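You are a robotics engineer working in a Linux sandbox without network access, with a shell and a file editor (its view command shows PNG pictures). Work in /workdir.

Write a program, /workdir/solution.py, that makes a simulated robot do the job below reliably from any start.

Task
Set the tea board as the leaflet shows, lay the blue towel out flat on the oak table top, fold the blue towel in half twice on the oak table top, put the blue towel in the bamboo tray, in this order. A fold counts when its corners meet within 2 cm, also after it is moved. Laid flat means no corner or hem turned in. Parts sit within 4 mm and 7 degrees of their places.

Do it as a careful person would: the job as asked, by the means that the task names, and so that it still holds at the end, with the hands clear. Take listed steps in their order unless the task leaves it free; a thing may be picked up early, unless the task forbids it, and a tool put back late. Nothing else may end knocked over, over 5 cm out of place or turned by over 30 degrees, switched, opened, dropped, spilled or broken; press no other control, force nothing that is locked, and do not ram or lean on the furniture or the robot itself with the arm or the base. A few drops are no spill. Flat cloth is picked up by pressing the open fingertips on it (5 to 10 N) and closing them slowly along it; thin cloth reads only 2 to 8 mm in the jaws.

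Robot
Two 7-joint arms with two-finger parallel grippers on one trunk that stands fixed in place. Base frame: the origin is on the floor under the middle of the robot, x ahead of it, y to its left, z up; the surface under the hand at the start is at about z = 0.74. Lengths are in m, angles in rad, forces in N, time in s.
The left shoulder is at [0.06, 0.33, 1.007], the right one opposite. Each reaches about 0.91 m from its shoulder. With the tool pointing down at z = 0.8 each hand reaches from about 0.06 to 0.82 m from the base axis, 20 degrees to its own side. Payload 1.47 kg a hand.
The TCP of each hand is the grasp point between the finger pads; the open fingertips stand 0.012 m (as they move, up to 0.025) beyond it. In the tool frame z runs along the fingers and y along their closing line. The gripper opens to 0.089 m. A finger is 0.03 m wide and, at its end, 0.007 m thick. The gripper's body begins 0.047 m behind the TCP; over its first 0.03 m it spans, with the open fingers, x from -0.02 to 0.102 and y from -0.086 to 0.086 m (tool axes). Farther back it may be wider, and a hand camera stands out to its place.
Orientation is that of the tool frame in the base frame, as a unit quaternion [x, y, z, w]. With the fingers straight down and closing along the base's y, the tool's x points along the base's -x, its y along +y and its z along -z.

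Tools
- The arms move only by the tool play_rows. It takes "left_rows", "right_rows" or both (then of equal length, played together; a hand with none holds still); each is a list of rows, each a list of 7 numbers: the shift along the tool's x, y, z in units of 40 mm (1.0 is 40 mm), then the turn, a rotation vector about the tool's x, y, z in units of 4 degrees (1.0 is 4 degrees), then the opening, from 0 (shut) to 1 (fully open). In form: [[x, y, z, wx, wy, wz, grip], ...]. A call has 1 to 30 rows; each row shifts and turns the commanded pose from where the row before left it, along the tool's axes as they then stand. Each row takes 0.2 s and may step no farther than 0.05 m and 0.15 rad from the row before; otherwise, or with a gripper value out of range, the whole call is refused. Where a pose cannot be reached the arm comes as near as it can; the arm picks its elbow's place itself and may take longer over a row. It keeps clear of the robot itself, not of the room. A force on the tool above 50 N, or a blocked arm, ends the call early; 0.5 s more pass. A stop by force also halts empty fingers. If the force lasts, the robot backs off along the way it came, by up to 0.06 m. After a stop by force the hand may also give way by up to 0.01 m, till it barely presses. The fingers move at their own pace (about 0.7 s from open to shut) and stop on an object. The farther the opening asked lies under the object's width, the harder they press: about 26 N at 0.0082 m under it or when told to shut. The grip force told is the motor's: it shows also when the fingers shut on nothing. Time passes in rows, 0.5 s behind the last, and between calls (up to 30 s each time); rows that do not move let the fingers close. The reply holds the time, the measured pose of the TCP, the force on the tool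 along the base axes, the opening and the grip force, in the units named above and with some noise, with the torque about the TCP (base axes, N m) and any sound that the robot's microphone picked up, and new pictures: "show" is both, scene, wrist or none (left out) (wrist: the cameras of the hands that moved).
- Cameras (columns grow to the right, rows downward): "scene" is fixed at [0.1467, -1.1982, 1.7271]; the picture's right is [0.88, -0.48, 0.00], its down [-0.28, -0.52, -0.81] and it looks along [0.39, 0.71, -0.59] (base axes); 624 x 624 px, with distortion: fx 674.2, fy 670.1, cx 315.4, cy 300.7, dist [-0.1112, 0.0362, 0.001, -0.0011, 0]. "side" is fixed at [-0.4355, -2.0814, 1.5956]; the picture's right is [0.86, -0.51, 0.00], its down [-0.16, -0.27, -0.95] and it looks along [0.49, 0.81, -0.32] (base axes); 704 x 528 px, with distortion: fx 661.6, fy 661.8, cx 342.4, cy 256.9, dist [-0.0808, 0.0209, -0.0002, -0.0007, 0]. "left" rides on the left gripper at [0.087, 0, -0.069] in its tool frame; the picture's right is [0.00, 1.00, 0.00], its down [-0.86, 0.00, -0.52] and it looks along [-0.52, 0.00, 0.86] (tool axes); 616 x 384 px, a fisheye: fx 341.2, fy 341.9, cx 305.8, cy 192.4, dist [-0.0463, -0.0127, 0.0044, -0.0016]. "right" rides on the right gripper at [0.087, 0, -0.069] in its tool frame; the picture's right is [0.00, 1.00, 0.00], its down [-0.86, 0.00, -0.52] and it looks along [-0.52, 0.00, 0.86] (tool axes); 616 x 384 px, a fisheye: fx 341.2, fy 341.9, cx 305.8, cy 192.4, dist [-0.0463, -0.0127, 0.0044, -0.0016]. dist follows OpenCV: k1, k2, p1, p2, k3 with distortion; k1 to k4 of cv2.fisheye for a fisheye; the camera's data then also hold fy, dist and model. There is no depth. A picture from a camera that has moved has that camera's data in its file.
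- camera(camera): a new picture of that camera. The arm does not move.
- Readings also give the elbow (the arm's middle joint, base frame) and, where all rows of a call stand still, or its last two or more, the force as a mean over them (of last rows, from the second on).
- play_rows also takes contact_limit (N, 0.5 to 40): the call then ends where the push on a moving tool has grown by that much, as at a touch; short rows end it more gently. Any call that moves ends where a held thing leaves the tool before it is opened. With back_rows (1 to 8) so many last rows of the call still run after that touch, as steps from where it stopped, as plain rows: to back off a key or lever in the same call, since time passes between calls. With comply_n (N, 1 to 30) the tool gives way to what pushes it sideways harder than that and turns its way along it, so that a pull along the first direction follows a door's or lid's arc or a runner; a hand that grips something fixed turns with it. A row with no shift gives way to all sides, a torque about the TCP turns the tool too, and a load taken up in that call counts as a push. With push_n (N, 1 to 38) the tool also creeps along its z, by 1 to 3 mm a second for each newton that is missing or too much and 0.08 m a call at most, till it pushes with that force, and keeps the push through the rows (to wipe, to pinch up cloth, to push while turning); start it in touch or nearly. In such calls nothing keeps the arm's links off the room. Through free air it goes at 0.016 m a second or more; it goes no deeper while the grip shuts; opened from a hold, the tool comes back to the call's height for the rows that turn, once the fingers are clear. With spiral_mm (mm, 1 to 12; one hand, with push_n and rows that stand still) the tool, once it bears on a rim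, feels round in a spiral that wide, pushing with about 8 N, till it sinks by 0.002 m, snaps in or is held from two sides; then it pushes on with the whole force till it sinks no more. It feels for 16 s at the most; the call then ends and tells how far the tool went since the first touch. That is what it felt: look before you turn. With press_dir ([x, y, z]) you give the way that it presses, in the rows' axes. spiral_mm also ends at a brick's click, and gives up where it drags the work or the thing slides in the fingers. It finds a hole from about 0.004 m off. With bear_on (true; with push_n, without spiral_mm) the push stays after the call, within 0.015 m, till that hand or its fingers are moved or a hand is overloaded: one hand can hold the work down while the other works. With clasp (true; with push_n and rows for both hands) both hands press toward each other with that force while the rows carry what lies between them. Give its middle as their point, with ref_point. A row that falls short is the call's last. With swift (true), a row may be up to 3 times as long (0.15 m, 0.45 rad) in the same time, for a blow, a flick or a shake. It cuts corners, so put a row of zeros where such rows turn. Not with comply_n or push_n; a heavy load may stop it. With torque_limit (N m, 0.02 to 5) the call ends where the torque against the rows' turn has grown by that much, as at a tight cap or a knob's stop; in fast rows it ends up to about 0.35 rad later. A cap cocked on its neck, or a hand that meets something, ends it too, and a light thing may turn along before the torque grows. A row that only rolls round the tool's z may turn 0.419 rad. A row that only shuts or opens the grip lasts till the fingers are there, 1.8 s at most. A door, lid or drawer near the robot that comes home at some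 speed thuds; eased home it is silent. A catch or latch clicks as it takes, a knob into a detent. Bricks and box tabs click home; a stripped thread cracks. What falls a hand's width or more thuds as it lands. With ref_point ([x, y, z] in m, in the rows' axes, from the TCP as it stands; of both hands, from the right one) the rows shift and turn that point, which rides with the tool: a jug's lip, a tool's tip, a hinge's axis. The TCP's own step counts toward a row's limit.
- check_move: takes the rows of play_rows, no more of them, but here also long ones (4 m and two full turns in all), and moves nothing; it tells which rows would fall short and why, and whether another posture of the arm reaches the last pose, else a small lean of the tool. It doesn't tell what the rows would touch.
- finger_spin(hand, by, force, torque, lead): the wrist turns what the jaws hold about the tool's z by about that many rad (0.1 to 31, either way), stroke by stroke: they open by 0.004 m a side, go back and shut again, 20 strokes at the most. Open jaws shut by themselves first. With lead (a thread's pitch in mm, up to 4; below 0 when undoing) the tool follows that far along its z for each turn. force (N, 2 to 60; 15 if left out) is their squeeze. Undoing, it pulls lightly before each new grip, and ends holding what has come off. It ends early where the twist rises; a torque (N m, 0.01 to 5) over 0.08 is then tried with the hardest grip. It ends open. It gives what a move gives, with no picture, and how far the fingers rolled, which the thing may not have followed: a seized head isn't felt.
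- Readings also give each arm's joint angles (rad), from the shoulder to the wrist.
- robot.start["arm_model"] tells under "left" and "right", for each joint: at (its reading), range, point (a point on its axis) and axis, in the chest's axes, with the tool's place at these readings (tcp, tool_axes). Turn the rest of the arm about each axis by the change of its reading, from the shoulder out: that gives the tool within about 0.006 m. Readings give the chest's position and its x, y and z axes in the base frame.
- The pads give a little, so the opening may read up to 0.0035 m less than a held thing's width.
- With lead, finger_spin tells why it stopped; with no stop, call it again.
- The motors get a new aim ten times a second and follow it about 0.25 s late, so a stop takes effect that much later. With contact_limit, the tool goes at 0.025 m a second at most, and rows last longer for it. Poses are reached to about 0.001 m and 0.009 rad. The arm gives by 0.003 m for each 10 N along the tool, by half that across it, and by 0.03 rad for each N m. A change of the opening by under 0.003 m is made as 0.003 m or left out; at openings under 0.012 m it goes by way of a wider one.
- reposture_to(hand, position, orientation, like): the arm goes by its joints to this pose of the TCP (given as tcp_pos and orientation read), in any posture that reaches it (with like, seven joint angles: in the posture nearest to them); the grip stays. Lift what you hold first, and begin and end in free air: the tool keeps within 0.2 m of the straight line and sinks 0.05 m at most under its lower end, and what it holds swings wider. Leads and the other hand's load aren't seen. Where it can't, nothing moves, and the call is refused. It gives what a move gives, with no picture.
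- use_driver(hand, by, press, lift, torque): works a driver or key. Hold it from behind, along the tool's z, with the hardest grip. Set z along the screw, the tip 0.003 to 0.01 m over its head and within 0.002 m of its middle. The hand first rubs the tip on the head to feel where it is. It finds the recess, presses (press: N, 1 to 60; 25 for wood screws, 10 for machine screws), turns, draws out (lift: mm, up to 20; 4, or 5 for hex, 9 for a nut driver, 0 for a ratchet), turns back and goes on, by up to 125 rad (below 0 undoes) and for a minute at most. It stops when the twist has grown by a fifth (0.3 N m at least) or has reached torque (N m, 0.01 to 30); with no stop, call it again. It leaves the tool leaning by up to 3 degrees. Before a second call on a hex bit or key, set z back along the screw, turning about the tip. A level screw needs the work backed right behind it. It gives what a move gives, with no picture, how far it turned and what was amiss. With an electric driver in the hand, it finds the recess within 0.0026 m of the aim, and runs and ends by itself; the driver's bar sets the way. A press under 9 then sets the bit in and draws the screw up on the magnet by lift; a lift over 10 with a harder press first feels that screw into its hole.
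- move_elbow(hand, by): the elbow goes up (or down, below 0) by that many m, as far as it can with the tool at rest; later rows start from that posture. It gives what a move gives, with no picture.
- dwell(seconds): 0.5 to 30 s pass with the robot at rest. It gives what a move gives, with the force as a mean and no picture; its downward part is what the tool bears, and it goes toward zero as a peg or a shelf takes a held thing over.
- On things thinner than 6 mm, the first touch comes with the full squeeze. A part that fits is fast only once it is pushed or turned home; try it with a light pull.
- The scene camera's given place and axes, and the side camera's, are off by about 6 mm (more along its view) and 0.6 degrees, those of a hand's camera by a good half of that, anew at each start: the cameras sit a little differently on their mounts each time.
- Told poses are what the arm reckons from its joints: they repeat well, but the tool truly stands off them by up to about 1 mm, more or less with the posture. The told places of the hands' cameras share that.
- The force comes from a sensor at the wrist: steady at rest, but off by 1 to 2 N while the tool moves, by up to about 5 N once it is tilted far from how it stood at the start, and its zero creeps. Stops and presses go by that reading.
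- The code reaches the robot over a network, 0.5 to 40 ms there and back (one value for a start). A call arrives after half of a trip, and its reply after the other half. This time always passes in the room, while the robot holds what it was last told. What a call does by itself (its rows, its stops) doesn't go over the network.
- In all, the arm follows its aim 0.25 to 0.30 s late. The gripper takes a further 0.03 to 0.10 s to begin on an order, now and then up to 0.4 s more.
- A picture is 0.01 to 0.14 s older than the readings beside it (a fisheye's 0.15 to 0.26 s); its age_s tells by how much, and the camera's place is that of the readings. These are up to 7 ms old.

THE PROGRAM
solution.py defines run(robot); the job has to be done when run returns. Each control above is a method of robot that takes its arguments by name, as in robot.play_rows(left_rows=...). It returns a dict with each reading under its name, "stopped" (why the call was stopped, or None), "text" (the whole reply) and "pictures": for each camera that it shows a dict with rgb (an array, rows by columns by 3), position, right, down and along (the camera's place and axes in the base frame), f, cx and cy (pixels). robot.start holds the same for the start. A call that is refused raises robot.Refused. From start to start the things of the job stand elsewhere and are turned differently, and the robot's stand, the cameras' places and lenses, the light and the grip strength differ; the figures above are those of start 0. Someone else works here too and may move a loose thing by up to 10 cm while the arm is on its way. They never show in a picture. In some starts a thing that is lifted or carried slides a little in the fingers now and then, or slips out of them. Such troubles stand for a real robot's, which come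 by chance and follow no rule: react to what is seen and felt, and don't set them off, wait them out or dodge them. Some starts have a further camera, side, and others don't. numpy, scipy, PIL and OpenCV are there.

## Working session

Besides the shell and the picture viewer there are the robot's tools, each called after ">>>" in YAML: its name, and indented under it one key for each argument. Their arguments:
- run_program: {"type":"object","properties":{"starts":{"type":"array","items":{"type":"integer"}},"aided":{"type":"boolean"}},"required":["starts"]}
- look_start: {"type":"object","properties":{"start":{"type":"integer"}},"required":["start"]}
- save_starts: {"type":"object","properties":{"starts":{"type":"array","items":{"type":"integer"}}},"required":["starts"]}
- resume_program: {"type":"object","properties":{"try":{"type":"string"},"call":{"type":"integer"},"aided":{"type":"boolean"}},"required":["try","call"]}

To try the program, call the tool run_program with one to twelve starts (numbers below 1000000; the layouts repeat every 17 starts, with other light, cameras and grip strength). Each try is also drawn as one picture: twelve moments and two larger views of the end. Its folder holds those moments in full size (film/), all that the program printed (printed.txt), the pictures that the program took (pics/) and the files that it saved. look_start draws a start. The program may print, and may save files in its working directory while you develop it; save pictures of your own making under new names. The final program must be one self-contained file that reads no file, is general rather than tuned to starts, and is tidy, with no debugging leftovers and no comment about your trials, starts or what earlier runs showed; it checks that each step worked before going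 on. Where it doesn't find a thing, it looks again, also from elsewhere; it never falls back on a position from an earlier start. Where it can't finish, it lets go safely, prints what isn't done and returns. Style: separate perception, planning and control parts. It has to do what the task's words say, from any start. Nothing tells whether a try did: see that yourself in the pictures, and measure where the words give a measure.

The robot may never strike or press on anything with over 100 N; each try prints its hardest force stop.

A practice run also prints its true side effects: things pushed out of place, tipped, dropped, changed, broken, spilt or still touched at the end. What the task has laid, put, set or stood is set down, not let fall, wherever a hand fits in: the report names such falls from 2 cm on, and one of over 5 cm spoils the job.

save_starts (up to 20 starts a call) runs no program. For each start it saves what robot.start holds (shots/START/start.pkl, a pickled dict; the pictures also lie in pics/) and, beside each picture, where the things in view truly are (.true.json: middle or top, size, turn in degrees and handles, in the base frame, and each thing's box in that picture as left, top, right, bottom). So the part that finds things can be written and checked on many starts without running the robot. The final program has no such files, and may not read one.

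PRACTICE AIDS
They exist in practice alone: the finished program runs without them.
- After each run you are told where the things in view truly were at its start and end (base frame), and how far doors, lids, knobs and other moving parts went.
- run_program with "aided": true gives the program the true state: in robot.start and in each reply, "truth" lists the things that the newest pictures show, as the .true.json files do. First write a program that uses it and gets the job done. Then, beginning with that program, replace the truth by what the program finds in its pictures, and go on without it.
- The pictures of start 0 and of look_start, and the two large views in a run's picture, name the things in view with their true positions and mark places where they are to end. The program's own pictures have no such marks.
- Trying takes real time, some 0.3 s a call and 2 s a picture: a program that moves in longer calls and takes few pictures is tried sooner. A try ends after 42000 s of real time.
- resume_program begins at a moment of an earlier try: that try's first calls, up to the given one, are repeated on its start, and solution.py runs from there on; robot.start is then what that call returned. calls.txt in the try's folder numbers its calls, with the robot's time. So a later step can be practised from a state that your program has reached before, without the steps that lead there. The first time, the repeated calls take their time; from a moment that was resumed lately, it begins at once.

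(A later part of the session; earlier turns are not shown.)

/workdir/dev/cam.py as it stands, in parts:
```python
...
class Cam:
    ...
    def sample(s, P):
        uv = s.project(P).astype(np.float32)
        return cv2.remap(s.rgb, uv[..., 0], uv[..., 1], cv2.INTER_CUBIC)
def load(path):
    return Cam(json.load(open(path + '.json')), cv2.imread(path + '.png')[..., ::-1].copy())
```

View /tmp/a.png

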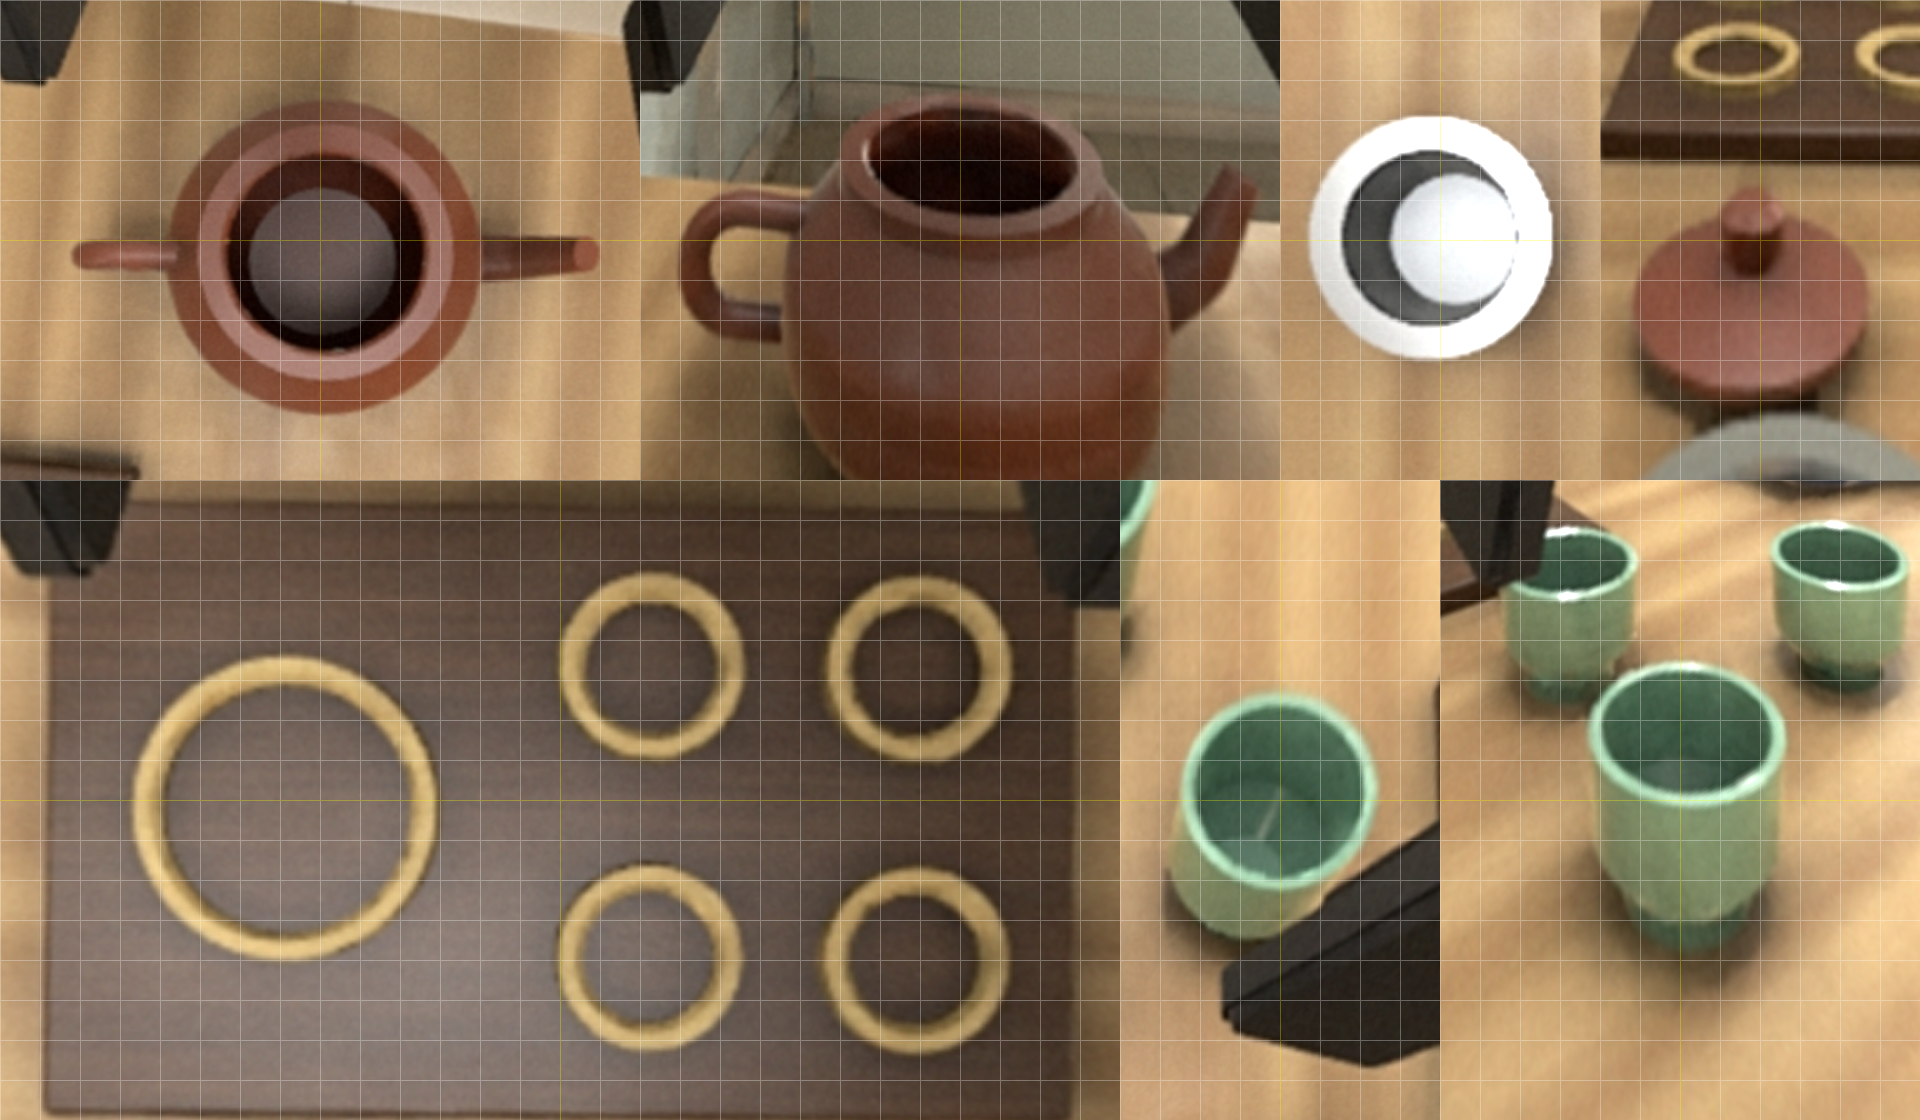

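```bash
cd /workdir
python3 - <<'EOF'
import pickle,numpy as np
for s in range(17):
    d=pickle.load(open(f'shots/{s}/start.pkl','rb'))
    print(s,list(d['pictures']),d['left_tcp_pos'],d['left_orientation'],d['left_joint angles'][6],d['right_tcp_pos'],d['right_orientation'],d['right_joint angles'][6], d['pictures']['right']['f'], d['pictures']['right']['rgb'].shape[:2])
EOF
```

```text
0 ['scene', 'right', 'left', 'side'] [0.4426, 0.1357, 0.9906] [-0.001, 1.0, 0.0, -0.001] -2.641 [0.4986, -0.2579, 0.9892] [-0.001, 1.0, -0.001, -0.001] -2.782 341.2 (384, 616)
1 ['scene', 'right', 'left', 'side'] [0.4364, 0.1541, 0.9895] [0.0, 1.0, 0.0, 0.0] -2.662 [0.4841, -0.2784, 0.9933] [0.003, 1.0, 0.0, 0.0] -2.719 341.2 (384, 616)
2 ['scene', 'right', 'left', 'side'] [0.4561, 0.1908, 1.0461] [0.0, 1.0, 0.0, 0.0] -2.621 [0.4054, -0.2237, 1.027] [0.002, 1.0, 0.001, 0.0] -2.402 341.2 (384, 616)
3 ['scene', 'right', 'left', 'side'] [0.4214, 0.3304, 1.056] [0.0, 1.0, 0.0, -0.001] -2.698 [0.4592, -0.0573, 0.9961] [0.0, 1.0, 0.0, 0.0] -2.539 341.2 (384, 616)
4 ['scene', 'right', 'left', 'side'] [0.4285, 0.1745, 1.0254] [0.0, 1.0, 0.0, 0.0] -2.679 [0.426, -0.1797, 1.0163] [0.0, 1.0, -0.002, 0.001] -2.428 341.2 (384, 616)
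5 ['scene', 'right', 'left', 'side'] [0.3977, 0.2367, 1.0584] [0.0, 1.0, 0.0, 0.0] -2.745 [0.4317, -0.1672, 1.0313] [0.0, 1.0, -0.001, 0.001] -2.445 341.2 (384, 616)
6 ['scene', 'right', 'left', 'side'] [0.4226, 0.1873, 1.0345] [-0.001, 1.0, 0.0, -0.001] -2.69 [0.44, -0.1447, 1.0235] [0.0, 1.0, 0.0, 0.0] -2.473 341.2 (384, 616)
7 ['scene', 'right', 'left', 'side'] [0.3938, 0.2435, 1.0573] [-0.001, 1.0, 0.0, -0.001] -2.752 [0.4718, -0.1529, 0.9795] [0.0, 1.0, 0.0, 0.0] -2.73 341.2 (384, 616)
8 ['scene', 'right', 'left', 'side'] [0.4439, 0.1301, 0.9921] [-0.001, 1.0, 0.0, 0.0] -2.632 [0.4107, -0.2675, 1.0874] [-0.001, 1.0, 0.0, 0.0] -2.405 341.2 (384, 616)
9 ['scene', 'right', 'left', 'side'] [0.3807, 0.2625, 1.0691] [0.001, 1.0, 0.001, 0.0] -2.78 [0.4408, -0.1416, 1.0644] [0.0, 1.0, 0.0, 0.001] -2.456 341.2 (384, 616)
10 ['scene', 'right', 'left', 'side'] [0.4352, 0.1574, 1.0051] [0.0, 1.0, 0.0, 0.0] -2.499 [0.4204, -0.1935, 1.0579] [0.0, 1.0, 0.0, 0.001] -2.423 341.2 (384, 616)
11 ['scene', 'right', 'left', 'side'] [0.4385, 0.1488, 1.0528] [-0.001, 1.0, 0.0, 0.0] -2.555 [0.4065, -0.2212, 1.0706] [0.0, 1.0, 0.0, 0.0] -2.428 341.2 (384, 616)
12 ['scene', 'right', 'left', 'side'] [0.4239, 0.1857, 1.0538] [-0.001, 1.0, 0.0, 0.0] -2.691 [0.4368, -0.1507, 1.0394] [-0.001, 1.0, 0.001, -0.001] -2.466 341.2 (384, 616)
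13 ['scene', 'right', 'left', 'side'] [0.4424, 0.1373, 1.0361] [-0.001, 1.0, -0.001, 0.001] -2.63 [0.4224, -0.1908, 1.0788] [0.0, 1.0, -0.001, 0.0] -2.435 341.2 (384, 616)
14 ['scene', 'right', 'left', 'side'] [0.454, 0.2049, 1.0335] [0.002, 1.0, 0.001, 0.0] -2.606 [0.4369, -0.1532, 1.0611] [0.0, 1.0, 0.0, 0.001] -2.443 341.2 (384, 616)
15 ['scene', 'right', 'left', 'side'] [0.4597, 0.2096, 1.0059] [-0.001, 1.0, 0.0, 0.0] -2.587 [0.4974, -0.1805, 0.9883] [0.0, 1.0, 0.0, 0.0] -2.384 341.2 (384, 616)
16 ['scene', 'right', 'left', 'side'] [0.4355, 0.1582, 0.9971] [-0.001, 1.0, 0.0, 0.0] -2.665 [0.3941, -0.242, 1.0848] [-0.001, 1.0, -0.001, 0.0] -2.428 341.2 (384, 616)
```

```bash
cd /workdir; mkdir -p parts; cat > parts/00_head.py <<'EOF'
"""Set the tea board, then spread the towel, fold it twice and put it in the tray.

The file has four parts: geometry, perception (pictures -> places), planning
(places -> poses) and control (poses -> motion), followed by the job itself.
Lengths are in metres, angles in radians, places in the robot's base frame.
"""
import itertools
import math
from dataclasses import dataclass, field, replace

import cv2
import numpy as np
from scipy import ndimage, optimize
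from scipy.spatial.transform import Rotation

EOF
cat > parts/10_geometry.py <<'EOF'

# ---------------------------------------------------------------- geometry

TOOL_DOWN = np.diag([-1.0, 1.0, -1.0])
CAMERA_IN_TOOL = np.array([0.087, 0.0, -0.069])
CAMERA_TILT = 0.54                  # between the hand camera's axis and the fingers
MAX_OPENING = 0.089
SHOULDER = {"left": np.array([0.06, 0.33, 1.007]), "right": np.array([0.06, -0.33, 1.007])}
OTHER = {"left": "right", "right": "left"}
UP = np.array([0.0, 0.0, 1.0])


def norm(v):
    return float(np.linalg.norm(v))


def unit(v):
    return np.asarray(v, float) / max(norm(v), 1e-9)


def heading(angle):
    return np.array([math.cos(angle), math.sin(angle)])


def angle_of(v):
    return math.atan2(v[1], v[0])


def left_of(v):
    return np.array([-v[1], v[0]])


def wrap(angle, period=2 * math.pi):
    return (angle + period / 2) % period - period / 2


def turned(points, angle):
    c, s = math.cos(angle), math.sin(angle)
    return np.asarray(points, float) @ np.array([[c, s], [-s, c]])


def at(xy, z):
    """Points of the plane, lifted to the height z."""
    xy = np.asarray(xy, float)[..., :2]
    return np.concatenate([xy, np.broadcast_to(z, xy.shape[:-1])[..., None]], -1)


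@dataclass
class Pose:
    """A tool pose. With no lean the fingers point down; yaw is not wrapped.

    At yaw 0 the jaws close along y and the camera is on the robot's side.
    lean is the way that the fingers swing out, its length the angle.
    """
    p: np.ndarray
    yaw: float
    lean: np.ndarray = field(default_factory=lambda: np.zeros(2))

    @property
    def axes(self):
        swing = Rotation.from_rotvec([self.lean[1], -self.lean[0], 0.0])
        return (swing * Rotation.from_euler("z", self.yaw)).as_matrix() @ TOOL_DOWN

    @staticmethod
    def from_axes(p, axes, yaw_near):
        lean = unit(axes[:2, 2]) * math.acos(np.clip(-axes[2, 2], -1, 1))
        twist = Pose(p, 0.0, lean).axes.T @ axes
        yaw = -math.atan2(twist[1, 0], twist[0, 0])
        return Pose(np.array(p, float), yaw_near + wrap(yaw - yaw_near), lean)

    def toward(self, other, t):
        return Pose(self.p + t * (other.p - self.p), self.yaw + t * (other.yaw - self.yaw),
                    self.lean + t * (other.lean - self.lean))

    def at_height(self, z):
        return replace(self, p=at(self.p, z))

    def shifted(self, by):
        return replace(self, p=self.p + by)

EOF
cat > parts/50_control.py <<'EOF'

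# ---------------------------------------------------------------- control

class Arms:
    """Turns poses into rows, and keeps the newest readings."""

    ROW_TIME = 0.2
    ROW_TURN = 0.14

    def __init__(self, robot):
        self.robot = robot
        self.reading = robot.start
        self.yaw = {"left": 0.0, "right": 0.0}
        self.grip = {hand: min(1.0, self.opening(hand) / MAX_OPENING) for hand in self.yaw}

    def pose(self, hand):
        axes = Rotation.from_quat(self.reading[hand + "_orientation"]).as_matrix()
        return Pose.from_axes(self.reading[hand + "_tcp_pos"], axes, self.yaw[hand])

    def opening(self, hand):
        return self.reading[hand + "_opening"]

    def force(self, hand):
        return np.array(self.reading[hand + "_force"])

    def move(self, paths, speed=0.22, openings=None, rest=0, **options):
        """Takes the hands through their waypoints together; True if nothing stopped them."""
        tracks = {hand: [self.pose(hand)] for hand in paths}
        for goals in zip(*paths.values()):
            legs = [(tracks[hand][-1], goal) for hand, goal in zip(paths, goals)]
            count = max(self._rows_needed(a, b, speed) for a, b in legs)
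            for hand, (a, b) in zip(paths, legs):
                tracks[hand] += [a.toward(b, (i + 1) / count) for i in range(count)]
        for hand, width in (openings or {}).items():
            self.grip[hand] = float(np.clip(width / MAX_OPENING, 0, 1))
        tracks = {hand: track + track[-1:] * rest for hand, track in tracks.items()}
        grips = {hand: [self.grip[hand]] * (len(track) - 1) for hand, track in tracks.items()}
        return self.play(tracks, grips, **options)

    def go(self, hand, *waypoints, opening=None, **options):
        openings = None if opening is None else {hand: opening}
        return self.move({hand: waypoints}, openings=openings, **options)

    def jaws(self, openings, rows=1, before=0, after=0, **options):
        """Changes the openings evenly over some rows, with the hands at rest."""
        tracks, grips = {}, {}
        for hand, width in openings.items():
            first, last = self.grip[hand], float(np.clip(width / MAX_OPENING, 0, 1))
            grips[hand] = [first] * before + list(np.linspace(first, last, rows + 1)[1:]) + [last] * after
            tracks[hand] = [self.pose(hand)] * (len(grips[hand]) + 1)
            self.grip[hand] = last
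        return self.play(tracks, grips, **options)

    def play(self, tracks, grips, **options):
        rows = {hand: [self._row(a, b, g) for a, b, g in zip(track, track[1:], grips[hand])]
                for hand, track in tracks.items()}
        total = len(next(iter(rows.values())))
        for first in range(0, total, 30):
            part = {hand + "_rows": r[first:first + 30] for hand, r in rows.items()}
            self.reading = self.robot.play_rows(**part, **options)
            for hand, track in tracks.items():
                here = self.pose(hand)
                nearest = min(track[first:first + 31], key=lambda q: norm(q.p - here.p)
                              + 0.1 * abs(wrap(q.yaw - here.yaw)))
                self.yaw[hand] = nearest.yaw
            if self.reading["stopped"]:
                return False
        return True

    def _rows_needed(self, a, b, speed):
        turn = math.hypot(b.yaw - a.yaw, norm(b.lean - a.lean))
        return max(1, math.ceil(norm(b.p - a.p) / (speed * self.ROW_TIME) - 0.05),
                   math.ceil(turn / self.ROW_TURN))

    @staticmethod
    def _row(a, b, grip):
        shift = a.axes.T @ (b.p - a.p) / 0.04
        turn = Rotation.from_matrix(a.axes.T @ b.axes).as_rotvec() / math.radians(4)
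        return [float(v) for v in (*shift, *turn, grip)]

EOF
cat > dev/dbg.py <<'EOF'

import os, time, json, pickle
T0 = time.time()
START = int(os.getcwd().split('start')[-1].split('_')[0]) if 'start' in os.getcwd() else -1
def log(*a):
    with open('log.txt', 'a') as f: print(*a, file=f)
def brief(A, tag=''):
    r = A.reading
    s = '%s t=%.1f real=%.0f %s' % (tag, r['time'], time.time() - T0, (r['stopped'] or '')[:90])
    for h in ('left', 'right'):
        s += '\n     %s %s F%s op%.4f ff%.0f' % (h[0], r[h + '_tcp_pos'], r[h + '_force'], r[h + '_opening'], r[h + '_finger_force'])
    t = towel_truth(r)
    if t: s += '\n     towel %s open %.2f top %.3f' % (t['own_corners'], t['lies_open'], t['top_z'])
    log(s)
def towel_truth(r):
    for t in r.get('truth') or []:
        if 'towel' in t['name']: return t
def look_pose(xy, height, yaw, z0=0.74, tilt=CAMERA_TILT):
    q = Pose(np.zeros(3), yaw, -heading(yaw) * tilt)
    along = q.axes @ np.array([-math.sin(CAMERA_TILT), 0, math.cos(CAMERA_TILT)])
    return replace(q, p=at(xy, z0) - along * height - q.axes @ CAMERA_IN_TOOL)
def snap(A, hand, name):
    r = A.robot.camera(camera=hand)
    pickle.dump({'pic': r['pictures'][hand], 'truth': r.get('truth'), 'reading': {k: v for k, v in A.reading.items() if k != 'pictures'}}, open(name + '.pkl', 'wb'))
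    return r
EOF
cat > dev/exp1.py <<'EOF'
def run(robot):
    A = Arms(robot)
    tr = {t['name']: t for t in robot.start['truth']}
    cx, cy, _ = tr['oak table top']['top']
    tw = tr['blue towel']; c = np.array(tw['own_corners'][3])[:2]; m = np.array(tw['centre'])[:2]
    # inward diagonal from the picture
    pic = robot.start['pictures']['left']
    from_cam = Cam(pic)
    g = np.stack(np.meshgrid(np.arange(-.05, .05, .001), np.arange(-.05, .05, .001)), -1)
    im = from_cam.sample(at(c + g, 0.741)).astype(int)
    mk = (im[..., 2] > im[..., 0]) & (np.linalg.norm(g, axis=-1) < 0.045)
    d = unit(g[mk].mean(0)) if mk.sum() > 200 else unit(m - c)
    inset = [0.022, 0.028, 0.034][START % 3]
    p = c + d * inset
    yaw = wrap(angle_of(d) + math.pi / 2, math.pi)
    if yaw < 0.1: yaw += math.pi
    log('d', d, 'inset', inset, 'yaw', yaw)
    q = Pose(at(p, 0.79), yaw)
    A.go('left', q.at_height(0.86), q, opening=0.03, rest=1); brief(A, 'above')
    A.go('left', q.at_height(0.755), speed=0.025, contact_limit=3); brief(A, 'touch')
    A.jaws({'left': 0}, rows=6, before=1, after=1, push_n=7); brief(A, 'pinch')
    xl = cx + 0.01 if cx < 0.6 else cx - 0.02
    y0 = cy + 0.07
    for k, dy in enumerate([0, math.pi / 2, math.pi]):
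        # closing line along the drag direction (+y) at k = 0
        yw = (0.2 if k == 0 else dy)
        top = Pose(np.array([xl, y0, 1.125]), yw)
        here = A.pose('left')
        if k == 0: A.go('left', here.at_height(0.9), Pose(at(m, 1.05), yaw), top.at_height(1.15), speed=0.2, rest=2)
        else: A.go('left', Pose(at([xl, y0 + 0.15], 1.05), here.yaw), top.at_height(1.15), speed=0.2, rest=2)
        brief(A, 'hang')
        A.go('left', top.at_height(1.09), Pose(np.array([xl, y0 + 0.35, 0.785]), yw), speed=0.2, rest=1)
        if k == 0: A.go('right', look_pose([xl - 0.03, y0 + 0.10], 0.38, -1.57 - math.pi * 0, tilt=0.75), rest=2) if False else A.go('right', look_pose([xl, y0 + 0.14], 0.40, -2.4, tilt=0.9).shifted(np.array([0,0,0.0])), rest=2)
        r = snap(A, 'right', 'kite%d' % k); A.reading['truth'] = r['truth']; brief(A, 'laid')
        if k < 2: 
            keep = A.pose('right'); A.go('right', keep.shifted(np.array([-0.08, -0.2, 0.03])))
            back = keep
        if k < 2: pass
        PREV.append(A.pose('right'))
PREV = []
EOF
python3 - <<'EOF'
s=open('/workdir/dev/exp1.py').read()
a=s.index("        if k == 0: A.go('right'"); 
s=s[:a]+'''        A.go('right', LOOK(xl, y0), rest=2)
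        r = snap(A, 'right', 'kite%d' % k); A.reading['truth'] = r['truth']; brief(A, 'laid')
        if k < 2: A.go('right', A.pose('right').shifted(np.array([-0.05, -0.16, 0.0])))
def LOOK(xl, y0):
    return look_pose([xl, y0 + 0.15], 0.40, -2.2, tilt=0.75).shifted(np.array([-0.08, -0.08, 0]))
'''
open('/workdir/dev/exp1.py','w').write(s)
EOF
(cat parts/00_head.py parts/10_geometry.py parts/50_control.py dev/cam.py dev/dbg.py dev/exp1.py) > solution.py
python3 -c "
exec(open('solution.py').read())
for yaw in (0,-1,-4): 
    q=Pose(np.zeros(3),yaw,np.array([0.3,-0.2])); r=Pose.from_axes(q.p,q.axes,yaw+0.5); print(r, q.axes[:,2])
q=look_pose([0.5,0],0.4,0); print(q, q.axes@np.array([-.515,0,.857]))
q=LOOK(0.575,0.08); print(q, q.axes@np.array([-.515,0,.857]), q.p+q.axes@CAMERA_IN_TOOL, norm(q.p-0.25*q.axes[:,2]-SHOULDER['right']))
"
```

```text
Pose(p=array([0., 0., 0.]), yaw=0.0, lean=array([ 0.3, -0.2])) [ 0.29354212 -0.19569475 -0.93570112]
Pose(p=array([0., 0., 0.]), yaw=-1.0, lean=array([ 0.3, -0.2])) [ 0.29354212 -0.19569475 -0.93570112]
Pose(p=array([0., 0., 0.]), yaw=-4.0, lean=array([ 0.3, -0.2])) [ 0.29354212 -0.19569475 -0.93570112]
Pose(p=array([0.53914527, 0.        , 1.03608827]), yaw=0, lean=array([-0.54, -0.  ])) [ 0.00110543  0.         -0.99983638]
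Pose(p=array([0.43614529, 0.06914404, 1.02142326]), yaw=-2.2, lean=array([0.44137584, 0.6063723 ])) [ 0.12202256  0.1676374  -0.97810132] [0.44592845 0.08258437 1.13121237] 0.4282019069423431
```

>>> run_program:
  starts: [1,2,3,4,5,6,7,8,10,11,14,16]
  aided: true

```text
start 1: the program ran to its end; ended at 49 s after 18 calls; force stops 0; side effects: tea cloth is still touched; picture: runs/005_start1/film.png
truly, at the start (base frame, m): tea board middle [0.586, -0.259, 0.748], turned -88.0 degrees; clay teapot middle [0.46, -0.466, 0.772], turned 97.0 degrees; tea infuser middle [0.346, -0.331, 0.759], turned -95.0 degrees; teapot lid middle [0.444, -0.339, 0.756], turned -156.0 degrees; tea cup middle [0.362, -0.011, 0.76], turned 138.0 degrees; tea cup middle [0.393, -0.112, 0.76], turned -116.0 degrees; tea cup middle [0.362, -0.211, 0.76], turned 48.0 degrees; tea cup middle [0.447, -0.191, 0.76], turned -73.0 degrees; blue towel middle [0.537, 0.049, 0.759], its own corners [[0.562, 0.103, 0.744], [0.569, -0.014, 0.741], [0.537, 0.038, 0.794], [0.508, 0.179, 0.741]], 26% lying open; oak table top top [0.615, -0.04, 0.74], turned -90.0 degrees; cloth tray top [0.43, 0.31, 0.745], turned -90.0 degrees; bamboo tray middle [0.43, 0.31, 0.751], turned -90.0 degrees; tea set leaflet middle [0.819, -0.229, 0.873], turned -91.0 degrees
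truly, at the end (base frame, m): tea board middle [0.586, -0.259, 0.748], turned -88.0 degrees; clay teapot middle [0.46, -0.466, 0.772], turned 97.0 degrees; tea infuser middle [0.346, -0.331, 0.759], turned -95.0 degrees; teapot lid middle [0.444, -0.339, 0.756], turned -156.0 degrees; tea cup middle [0.362, -0.011, 0.76], turned 138.0 degrees; tea cup middle [0.393, -0.112, 0.76], turned -116.0 degrees; tea cup middle [0.362, -0.211, 0.76], turned 48.0 degrees; tea cup middle [0.447, -0.191, 0.76], turned -73.0 degrees; blue towel middle [0.606, 0.211, 0.749], its own corners [[0.628, 0.137, 0.745], [0.597, 0.067, 0.743], [0.627, 0.145, 0.745], [0.596, 0.393, 0.745]], 48% lying open; oak table top top [0.615, -0.04, 0.74], turned -90.0 degrees; cloth tray top [0.43, 0.31, 0.745], turned -90.0 degrees; bamboo tray middle [0.43, 0.31, 0.751], turned -90.0 degrees

start 2: the program ran to its end; ended at 54 s after 18 calls; force stops 0; side effects: tea cloth is still touched; picture: runs/005_start2/film.png
truly, at the start (base frame, m): tea board middle [0.482, -0.299, 0.748], turned -89.0 degrees; clay teapot middle [0.297, -0.469, 0.772], turned -54.0 degrees; tea infuser middle [0.273, -0.253, 0.759], turned -122.0 degrees; teapot lid middle [0.305, -0.344, 0.756], turned -88.0 degrees; tea cup middle [0.198, -0.107, 0.76], turned -62.0 degrees; tea cup middle [0.443, -0.119, 0.76], turned 63.0 degrees; tea cup middle [0.278, -0.062, 0.76], turned 103.0 degrees; tea cup middle [0.342, -0.154, 0.76], turned -90.0 degrees; blue towel middle [0.38, 0.051, 0.759], its own corners [[0.415, 0.106, 0.749], [0.419, -0.016, 0.741], [0.364, -0.002, 0.757], [0.368, 0.187, 0.741]], 29% lying open; oak table top top [0.515, -0.04, 0.74], turned -90.0 degrees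; cloth tray top [0.33, 0.31, 0.745], turned -90.0 degrees; bamboo tray middle [0.33, 0.31, 0.751], turned -90.0 degrees; tea set leaflet middle [0.707, -0.315, 0.873], turned -94.0 degrees
truly, at the end (base frame, m): tea board middle [0.482, -0.299, 0.748], turned -89.0 degrees; clay teapot middle [0.297, -0.469, 0.772], turned -54.0 degrees; tea infuser middle [0.273, -0.253, 0.759], turned -122.0 degrees; teapot lid middle [0.305, -0.344, 0.756], turned -88.0 degrees; tea cup middle [0.198, -0.107, 0.76], turned -62.0 degrees; tea cup middle [0.443, -0.119, 0.76], turned 63.0 degrees; tea cup middle [0.278, -0.062, 0.76], turned 103.0 degrees; tea cup middle [0.342, -0.154, 0.76], turned -90.0 degrees; blue towel middle [0.514, 0.219, 0.749], its own corners [[0.514, 0.138, 0.745], [0.526, 0.043, 0.741], [0.533, 0.147, 0.742], [0.513, 0.365, 0.741]], 48% lying open; oak table top top [0.515, -0.04, 0.74], turned -90.0 degrees; cloth tray top [0.33, 0.31, 0.745], turned -90.0 degrees; bamboo tray middle [0.33, 0.31, 0.751], turned -90.0 degrees

start 3: the program ran to its end; ended at 52 s after 18 calls; force stops 0; side effects: tea cloth is still touched; picture: runs/005_start3/film.png
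truly, at the start (base frame, m): tea board middle [0.496, -0.085, 0.748], turned -96.0 degrees; clay teapot middle [0.285, -0.304, 0.772], turned 166.0 degrees; tea infuser middle [0.239, -0.102, 0.759], turned -87.0 degrees; teapot lid middle [0.353, -0.17, 0.756], turned -90.0 degrees; tea cup middle [0.267, 0.137, 0.76], turned 170.0 degrees; tea cup middle [0.346, 0.078, 0.76], turned -9.0 degrees; tea cup middle [0.355, -0.008, 0.76], turned -114.0 degrees; tea cup middle [0.318, -0.087, 0.76], turned 75.0 degrees; blue towel middle [0.343, 0.173, 0.758], its own corners [[0.382, 0.219, 0.743], [0.368, 0.099, 0.741], [0.351, 0.193, 0.782], [0.334, 0.307, 0.741]], 24% lying open; oak table top top [0.515, 0.11, 0.74], turned -90.0 degrees; cloth tray top [0.33, 0.46, 0.745], turned -90.0 degrees; tea set leaflet middle [0.703, -0.134, 0.873], turned -90.0 degrees; bamboo tray middle [0.33, 0.46, 0.751], turned -90.0 degrees
truly, at the end (base frame, m): tea board middle [0.496, -0.085, 0.748], turned -96.0 degrees; clay teapot middle [0.285, -0.304, 0.772], turned 166.0 degrees; tea infuser middle [0.239, -0.102, 0.759], turned -87.0 degrees; teapot lid middle [0.353, -0.17, 0.756], turned -90.0 degrees; tea cup middle [0.267, 0.137, 0.76], turned 170.0 degrees; tea cup middle [0.346, 0.078, 0.76], turned -9.0 degrees; tea cup middle [0.355, -0.008, 0.76], turned -114.0 degrees; tea cup middle [0.318, -0.087, 0.76], turned 75.0 degrees; blue towel middle [0.529, 0.378, 0.753], its own corners [[0.648, 0.369, 0.745], [0.551, 0.197, 0.741], [0.507, 0.409, 0.742], [0.533, 0.543, 0.753]], 51% lying open; oak table top top [0.515, 0.11, 0.74], turned -90.0 degrees; cloth tray top [0.33, 0.46, 0.745], turned -90.0 degrees; bamboo tray middle [0.33, 0.46, 0.751], turned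 -90.0 degrees

start 4: the program ran to its end; ended at 50 s after 18 calls; force stops 0; side effects: tea cloth is still touched; picture: runs/005_start4/film.png
truly, at the start (base frame, m): tea board middle [0.55, -0.218, 0.748], turned -85.0 degrees; clay teapot middle [0.38, -0.404, 0.772], turned -16.0 degrees; tea infuser middle [0.306, -0.269, 0.759], turned -91.0 degrees; teapot lid middle [0.391, -0.273, 0.756], turned -101.0 degrees; tea cup middle [0.283, -0.054, 0.76], turned -82.0 degrees; tea cup middle [0.386, -0.04, 0.76], turned 117.0 degrees; tea cup middle [0.307, -0.181, 0.76], turned -143.0 degrees; tea cup middle [0.391, -0.184, 0.76], turned -125.0 degrees; blue towel middle [0.441, 0.11, 0.759], its own corners [[0.48, 0.161, 0.741], [0.463, 0.041, 0.741], [0.437, 0.128, 0.787], [0.421, 0.226, 0.741]], 26% lying open; oak table top top [0.565, 0.01, 0.74], turned -90.0 degrees; cloth tray top [0.38, 0.36, 0.745], turned -90.0 degrees; bamboo tray middle [0.38, 0.36, 0.751], turned -90.0 degrees; tea set leaflet middle [0.776, -0.229, 0.873], turned -88.0 degrees
truly, at the end (base frame, m): tea board middle [0.55, -0.218, 0.748], turned -85.0 degrees; clay teapot middle [0.38, -0.404, 0.772], turned -16.0 degrees; tea infuser middle [0.306, -0.269, 0.759], turned -91.0 degrees; teapot lid middle [0.391, -0.273, 0.756], turned -101.0 degrees; tea cup middle [0.283, -0.054, 0.76], turned -82.0 degrees; tea cup middle [0.386, -0.04, 0.76], turned 117.0 degrees; tea cup middle [0.307, -0.181, 0.76], turned -143.0 degrees; tea cup middle [0.391, -0.184, 0.76], turned -125.0 degrees; blue towel middle [0.593, 0.286, 0.747], its own corners [[0.615, 0.197, 0.742], [0.609, 0.1, 0.741], [0.537, 0.227, 0.743], [0.594, 0.427, 0.741]],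 59% lying open; oak table top top [0.565, 0.01, 0.74], turned -90.0 degrees; cloth tray top [0.38, 0.36, 0.745], turned -90.0 degrees; bamboo tray middle [0.38, 0.36, 0.751], turned -90.0 degrees

start 5: the program ran to its end; ended at 49 s after 17 calls; force stops 0; side effects: tea cloth is still touched; picture: runs/005_start5/film.png
truly, at the start (base frame, m): tea board middle [0.508, -0.208, 0.748], turned -89.0 degrees; clay teapot middle [0.331, -0.415, 0.772], turned -112.0 degrees; tea infuser middle [0.248, -0.252, 0.759], turned -52.0 degrees; teapot lid middle [0.305, -0.147, 0.756], turned 81.0 degrees; tea cup middle [0.213, -0.045, 0.76], turned 28.0 degrees; tea cup middle [0.328, -0.036, 0.76], turned -83.0 degrees; tea cup middle [0.35, -0.261, 0.76], turned -89.0 degrees; tea cup middle [0.427, -0.02, 0.76], turned -134.0 degrees; blue towel middle [0.429, 0.145, 0.757], its own corners [[0.466, 0.195, 0.745], [0.459, 0.072, 0.741], [0.281, 0.133, 0.741], [0.445, 0.275, 0.741]], 34% lying open; oak table top top [0.515, 0.06, 0.74], turned -90.0 degrees; cloth tray top [0.33, 0.41, 0.745], turned -90.0 degrees; tea set leaflet middle [0.714, -0.14, 0.873], turned -89.0 degrees; bamboo tray middle [0.33, 0.41, 0.751], turned -90.0 degrees
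truly, at the end (base frame, m): tea board middle [0.508, -0.208, 0.748], turned -89.0 degrees; clay teapot middle [0.331, -0.415, 0.772], turned -112.0 degrees; tea infuser middle [0.248, -0.252, 0.759], turned -52.0 degrees; teapot lid middle [0.305, -0.147, 0.756], turned 81.0 degrees; tea cup middle [0.213, -0.045, 0.76], turned 28.0 degrees; tea cup middle [0.328, -0.036, 0.76], turned -83.0 degrees; tea cup middle [0.35, -0.261, 0.76], turned -89.0 degrees; tea cup middle [0.427, -0.02, 0.76], turned -134.0 degrees; blue towel middle [0.527, 0.321, 0.753], its own corners [[0.587, 0.28, 0.741], [0.525, 0.191, 0.741], [0.517, 0.246, 0.745], [0.525, 0.495, 0.745]], 45% lying open; oak table top top [0.515, 0.06, 0.74], turned -90.0 degrees; cloth tray top [0.33, 0.41, 0.745], turned -90.0 degrees; bamboo tray middle [0.33, 0.41, 0.751], turned -90.0 degrees

start 6: the program ran to its end; ended at 59 s after 18 calls; force stops 0; side effects: tea cloth is still touched; picture: runs/005_start6/film.png
truly, at the start (base frame, m): tea board middle [0.535, -0.269, 0.748], turned 91.0 degrees; clay teapot middle [0.315, -0.418, 0.772], turned -168.0 degrees; tea infuser middle [0.376, -0.283, 0.759], turned 47.0 degrees; teapot lid middle [0.391, -0.182, 0.756], turned -98.0 degrees; tea cup middle [0.277, -0.049, 0.76], turned -72.0 degrees; tea cup middle [0.38, -0.037, 0.76], turned -3.0 degrees; tea cup middle [0.302, -0.176, 0.76], turned 57.0 degrees; tea cup middle [0.517, -0.053, 0.76], turned 80.0 degrees; blue towel middle [0.374, 0.089, 0.758], its own corners [[0.405, 0.137, 0.741], [0.406, 0.011, 0.741], [0.419, 0.077, 0.781], [0.359, 0.21, 0.741]], 24% lying open; oak table top top [0.565, 0.01, 0.74], turned -90.0 degrees; cloth tray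 top [0.38, 0.36, 0.745], turned -90.0 degrees; bamboo tray middle [0.38, 0.36, 0.751], turned -90.0 degrees; tea set leaflet middle [0.766, -0.218, 0.873], turned -88.0 degrees
truly, at the end (base frame, m): tea board middle [0.535, -0.269, 0.748], turned 91.0 degrees; clay teapot middle [0.315, -0.418, 0.772], turned -168.0 degrees; tea infuser middle [0.376, -0.283, 0.759], turned 47.0 degrees; teapot lid middle [0.391, -0.182, 0.756], turned -98.0 degrees; tea cup middle [0.277, -0.049, 0.76], turned -72.0 degrees; tea cup middle [0.38, -0.037, 0.76], turned -3.0 degrees; tea cup middle [0.302, -0.176, 0.76], turned 57.0 degrees; tea cup middle [0.517, -0.053, 0.76], turned 80.0 degrees; blue towel middle [0.593, 0.282, 0.752], its own corners [[0.663, 0.189, 0.767], [0.634, 0.131, 0.741], [0.476, 0.227, 0.743], [0.578, 0.455, 0.741]], 45% lying open; oak table top top [0.565, 0.01, 0.74], turned -90.0 degrees; cloth tray top [0.38, 0.36, 0.745], turned -90.0 degrees; bamboo tray middle [0.38, 0.36, 0.751], turned -90.0 degrees

start 7: the program ran to its end; ended at 48 s after 17 calls; force stops 0; side effects: tea cloth is still touched; picture: runs/005_start7/film.png
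truly, at the start (base frame, m): tea board middle [0.548, -0.185, 0.748], turned 84.0 degrees; clay teapot middle [0.433, -0.428, 0.772], turned -95.0 degrees; tea infuser middle [0.282, -0.295, 0.759], turned -90.0 degrees; teapot lid middle [0.404, -0.273, 0.756], turned -83.0 degrees; tea cup middle [0.297, -0.121, 0.76], turned 78.0 degrees; tea cup middle [0.393, -0.167, 0.76], turned -152.0 degrees; tea cup middle [0.397, -0.062, 0.76], turned 172.0 degrees; tea cup middle [0.299, -0.034, 0.76], turned -117.0 degrees; blue towel middle [0.482, 0.111, 0.76], its own corners [[0.505, 0.163, 0.748], [0.51, 0.045, 0.741], [0.487, 0.119, 0.788], [0.483, 0.234, 0.741]], 24% lying open; oak table top top [0.565, 0.01, 0.74], turned -90.0 degrees; cloth tray top [0.38, 0.36, 0.745], turned -90.0 degrees; bamboo tray middle [0.38, 0.36, 0.751], turned -90.0 degrees; tea set leaflet middle [0.766, -0.234, 0.873], turned -90.0 degrees
truly, at the end (base frame, m): tea board middle [0.548, -0.185, 0.748], turned 84.0 degrees; clay teapot middle [0.433, -0.428, 0.772], turned -95.0 degrees; tea infuser middle [0.282, -0.295, 0.759], turned -90.0 degrees; teapot lid middle [0.404, -0.273, 0.756], turned -83.0 degrees; tea cup middle [0.297, -0.121, 0.76], turned 78.0 degrees; tea cup middle [0.393, -0.167, 0.76], turned -152.0 degrees; tea cup middle [0.397, -0.062, 0.76], turned 172.0 degrees; tea cup middle [0.299, -0.034, 0.76], turned -117.0 degrees; blue towel middle [0.599, 0.262, 0.751], its own corners [[0.556, 0.212, 0.741], [0.651, 0.074, 0.745], [0.468, 0.244, 0.756], [0.578, 0.439, 0.743]], 57% lying open; oak table top top [0.565, 0.01, 0.74], turned -90.0 degrees; cloth tray top [0.38, 0.36, 0.745], turned -90.0 degrees; bamboo tray middle [0.38, 0.36, 0.751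], turned -90.0 degrees

start 8: the program ran to its end; ended at 47 s after 17 calls; force stops 0; side effects: tea cloth is still touched; picture: runs/005_start8/film.png
truly, at the start (base frame, m): tea board middle [0.548, -0.4, 0.748], turned 90.0 degrees; clay teapot middle [0.337, -0.476, 0.772], turned -87.0 degrees; tea infuser middle [0.294, -0.276, 0.759], turned -92.0 degrees; teapot lid middle [0.437, -0.595, 0.756], turned 72.0 degrees; tea cup middle [0.452, -0.138, 0.76], turned -83.0 degrees; tea cup middle [0.377, -0.126, 0.76], turned -66.0 degrees; tea cup middle [0.299, -0.184, 0.76], turned 99.0 degrees; tea cup middle [0.402, -0.312, 0.76], turned 42.0 degrees; blue towel middle [0.433, 0.002, 0.76], its own corners [[0.466, 0.054, 0.746], [0.467, -0.063, 0.741], [0.454, -0.002, 0.799], [0.426, 0.123, 0.742]], 24% lying open; oak table top top [0.565, -0.09, 0.74], turned -90.0 degrees; cloth tray top [0.38, 0.26, 0.745], turned -90.0 degrees; bamboo tray middle [0.38, 0.26, 0.751], turned -90.0 degrees; tea set leaflet middle [0.748, -0.289, 0.873], turned -91.0 degrees
truly, at the end (base frame, m): tea board middle [0.548, -0.4, 0.748], turned 90.0 degrees; clay teapot middle [0.337, -0.476, 0.772], turned -87.0 degrees; tea infuser middle [0.294, -0.276, 0.759], turned -92.0 degrees; teapot lid middle [0.437, -0.595, 0.756], turned 72.0 degrees; tea cup middle [0.452, -0.138, 0.76], turned -83.0 degrees; tea cup middle [0.377, -0.126, 0.76], turned -66.0 degrees; tea cup middle [0.299, -0.184, 0.76], turned 99.0 degrees; tea cup middle [0.402, -0.312, 0.76], turned 42.0 degrees; blue towel middle [0.593, 0.175, 0.749], its own corners [[0.564, 0.139, 0.741], [0.645, -0.006, 0.746], [0.437, 0.155, 0.761], [0.571, 0.351, 0.741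]], 64% lying open; oak table top top [0.565, -0.09, 0.74], turned -90.0 degrees; cloth tray top [0.38, 0.26, 0.745], turned -90.0 degrees; bamboo tray middle [0.38, 0.26, 0.751], turned -90.0 degrees; tea set leaflet middle [0.748, -0.289, 0.873], turned -91.0 degrees

start 10: the program ran to its end; ended at 50 s after 18 calls; force stops 0; side effects: tea cloth is still touched; picture: runs/005_start10/film.png
truly, at the start (base frame, m): tea board middle [0.555, -0.304, 0.748], turned -86.0 degrees; clay teapot middle [0.37, -0.434, 0.772], turned 88.0 degrees; tea infuser middle [0.328, -0.306, 0.759], turned -113.0 degrees; teapot lid middle [0.319, 0.04, 0.756], turned 77.0 degrees; tea cup middle [0.302, -0.123, 0.76], turned -64.0 degrees; tea cup middle [0.528, -0.071, 0.76], turned 135.0 degrees; tea cup middle [0.282, -0.202, 0.76], turned -83.0 degrees; tea cup middle [0.388, -0.216, 0.76], turned -105.0 degrees; blue towel middle [0.456, 0.087, 0.758], its own corners [[0.495, 0.136, 0.748], [0.493, 0.02, 0.741], [0.335, 0.015, 0.751], [0.443, 0.21, 0.741]], 34% lying open; oak table top top [0.565, 0.01, 0.74], turned -90.0 degrees; cloth tray top [0.38, 0.36, 0.745], turned -90.0 degrees; bamboo tray middle [0.38, 0.36, 0.751], turned -90.0 degrees; tea set leaflet middle [0.765, -0.234, 0.873], turned -92.0 degrees
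truly, at the end (base frame, m): tea board middle [0.555, -0.304, 0.748], turned -86.0 degrees; clay teapot middle [0.37, -0.434, 0.772], turned 88.0 degrees; tea infuser middle [0.328, -0.306, 0.759], turned -113.0 degrees; teapot lid middle [0.319, 0.04, 0.756], turned 77.0 degrees; tea cup middle [0.302, -0.123, 0.76], turned -64.0 degrees; tea cup middle [0.528, -0.071, 0.76], turned 135.0 degrees; tea cup middle [0.282, -0.202, 0.76], turned -83.0 degrees; tea cup middle [0.388, -0.216, 0.76], turned -105.0 degrees; blue towel middle [0.569, 0.29, 0.752], its own corners [[0.647, 0.278, 0.742], [0.52, 0.125, 0.744], [0.544, 0.337, 0.741], [0.58, 0.412, 0.746]], 47% lying open; oak table top top [0.565, 0.01, 0.74], turned -90.0 degrees; cloth tray top [0.38, 0.36, 0.745], turned -90.0 degrees; bamboo tray middle [0.38, 0.36, 0.751], turned -90.0 degrees

start 11: the program ran to its end; ended at 54 s after 18 calls; force stops 0; side effects: tea cloth is still touched; picture: runs/005_start11/film.png
truly, at the start (base frame, m): tea board middle [0.5, -0.287, 0.748], turned 97.0 degrees; clay teapot middle [0.281, -0.516, 0.772], turned 70.0 degrees; tea infuser middle [0.239, -0.334, 0.759], turned 85.0 degrees; teapot lid middle [0.354, -0.351, 0.756], turned -90.0 degrees; tea cup middle [0.261, -0.15, 0.76], turned 12.0 degrees; tea cup middle [0.337, -0.133, 0.76], turned -168.0 degrees; tea cup middle [0.262, -0.248, 0.76], turned -119.0 degrees; tea cup middle [0.34, -0.213, 0.76], turned -102.0 degrees; blue towel middle [0.436, 0.038, 0.759], its own corners [[0.464, 0.083, 0.744], [0.454, -0.038, 0.741], [0.412, 0.01, 0.745], [0.437, 0.153, 0.741]], 26% lying open; oak table top top [0.515, -0.04, 0.74], turned -90.0 degrees; cloth tray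 top [0.33, 0.31, 0.745], turned -90.0 degrees; bamboo tray middle [0.33, 0.31, 0.751], turned -90.0 degrees; tea set leaflet middle [0.715, -0.278, 0.873], turned -90.0 degrees
truly, at the end (base frame, m): tea board middle [0.5, -0.287, 0.748], turned 97.0 degrees; clay teapot middle [0.281, -0.516, 0.772], turned 70.0 degrees; tea infuser middle [0.239, -0.334, 0.759], turned 85.0 degrees; teapot lid middle [0.354, -0.351, 0.756], turned -90.0 degrees; tea cup middle [0.261, -0.15, 0.76], turned 12.0 degrees; tea cup middle [0.337, -0.133, 0.76], turned -168.0 degrees; tea cup middle [0.262, -0.248, 0.76], turned -119.0 degrees; tea cup middle [0.34, -0.213, 0.76], turned -102.0 degrees; blue towel middle [0.517, 0.247, 0.753], its own corners [[0.624, 0.168, 0.755], [0.463, 0.069, 0.741], [0.481, 0.251, 0.741], [0.535, 0.375, 0.745]], 50% lying open; oak table top top [0.515, -0.04, 0.74], turned -90.0 degrees; cloth tray top [0.33, 0.31, 0.745], turned -90.0 degrees; bamboo tray middle [0.33, 0.31, 0.751], turned -90.0 degrees

start 14: the program ran to its end; ended at 49 s after 17 calls; force stops 0; side effects: tea cloth is still touched; picture: runs/005_start14/film.png
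truly, at the start (base frame, m): tea board middle [0.543, -0.286, 0.748], turned -97.0 degrees; clay teapot middle [0.347, -0.382, 0.772], turned -90.0 degrees; tea infuser middle [0.476, -0.091, 0.759], turned 125.0 degrees; teapot lid middle [0.388, -0.274, 0.756], turned -62.0 degrees; tea cup middle [0.343, -0.135, 0.76], turned 107.0 degrees; tea cup middle [0.357, -0.026, 0.76], turned 153.0 degrees; tea cup middle [0.3, -0.286, 0.76], turned -10.0 degrees; tea cup middle [0.381, -0.467, 0.76], turned 6.0 degrees; blue towel middle [0.49, 0.079, 0.757], its own corners [[0.514, 0.137, 0.749], [0.532, 0.014, 0.741], [0.373, 0.009, 0.741], [0.468, 0.205, 0.741]], 31% lying open; oak table top top [0.565, 0.01, 0.74], turned -90.0 degrees; cloth tray top [0.38, 0.36, 0.745], turned -90.0 degrees; bamboo tray middle [0.38, 0.36, 0.751], turned -90.0 degrees; tea set leaflet middle [0.762, -0.204, 0.873], turned -88.0 degrees
truly, at the end (base frame, m): tea board middle [0.543, -0.286, 0.748], turned -97.0 degrees; clay teapot middle [0.347, -0.382, 0.772], turned -90.0 degrees; tea infuser middle [0.476, -0.091, 0.759], turned 125.0 degrees; teapot lid middle [0.388, -0.274, 0.756], turned -62.0 degrees; tea cup middle [0.343, -0.135, 0.76], turned 107.0 degrees; tea cup middle [0.357, -0.026, 0.76], turned 153.0 degrees; tea cup middle [0.3, -0.286, 0.76], turned -10.0 degrees; tea cup middle [0.381, -0.467, 0.76], turned 6.0 degrees; blue towel middle [0.593, 0.279, 0.751], its own corners [[0.631, 0.287, 0.741], [0.567, 0.099, 0.757], [0.503, 0.235, 0.752], [0.571, 0.451, 0.742]], 55% lying open; oak table top top [0.565, 0.01, 0.74], turned -90.0 degrees; cloth tray top [0.38, 0.36, 0.745], turned -90.0 degrees; bamboo tray middle [0.38, 0.36, 0.751], turned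 -90.0 degrees

start 16: the program ran to its end; ended at 54 s after 18 calls; force stops 0; side effects: tea cloth is still touched; picture: runs/005_start16/film.png
truly, at the start (base frame, m): tea board middle [0.601, -0.299, 0.748], turned -91.0 degrees; clay teapot middle [0.429, -0.442, 0.772], turned -179.0 degrees; tea infuser middle [0.359, -0.297, 0.759], turned -109.0 degrees; teapot lid middle [0.455, -0.211, 0.756], turned 17.0 degrees; tea cup middle [0.366, -0.148, 0.76], turned -59.0 degrees; tea cup middle [0.488, -0.098, 0.76], turned -105.0 degrees; tea cup middle [0.454, -0.314, 0.76], turned -105.0 degrees; tea cup middle [0.351, 0.048, 0.76], turned -32.0 degrees; blue towel middle [0.533, 0.026, 0.759], its own corners [[0.552, 0.078, 0.741], [0.563, -0.041, 0.741], [0.552, -0.003, 0.798], [0.514, 0.154, 0.741]], 24% lying open; oak table top top [0.615, -0.04, 0.74], turned -90.0 degrees; cloth tray top [0.43, 0.31, 0.745], turned -90.0 degrees; bamboo tray middle [0.43, 0.31, 0.751], turned -90.0 degrees
truly, at the end (base frame, m): tea board middle [0.601, -0.299, 0.748], turned -91.0 degrees; clay teapot middle [0.429, -0.442, 0.772], turned -179.0 degrees; tea infuser middle [0.359, -0.297, 0.759], turned -109.0 degrees; teapot lid middle [0.455, -0.211, 0.756], turned 17.0 degrees; tea cup middle [0.366, -0.148, 0.76], turned -59.0 degrees; tea cup middle [0.488, -0.098, 0.76], turned -105.0 degrees; tea cup middle [0.454, -0.314, 0.76], turned -105.0 degrees; tea cup middle [0.351, 0.048, 0.761], turned -32.0 degrees; blue towel middle [0.602, 0.21, 0.751], its own corners [[0.597, 0.143, 0.758], [0.582, 0.101, 0.742], [0.634, 0.151, 0.743], [0.599, 0.391, 0.742]], 42% lying open; oak table top top [0.615, -0.04, 0.74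], turned -90.0 degrees; cloth tray top [0.43, 0.31, 0.745], turned -90.0 degrees; bamboo tray middle [0.43, 0.31, 0.751], turned -90.0 degrees
```

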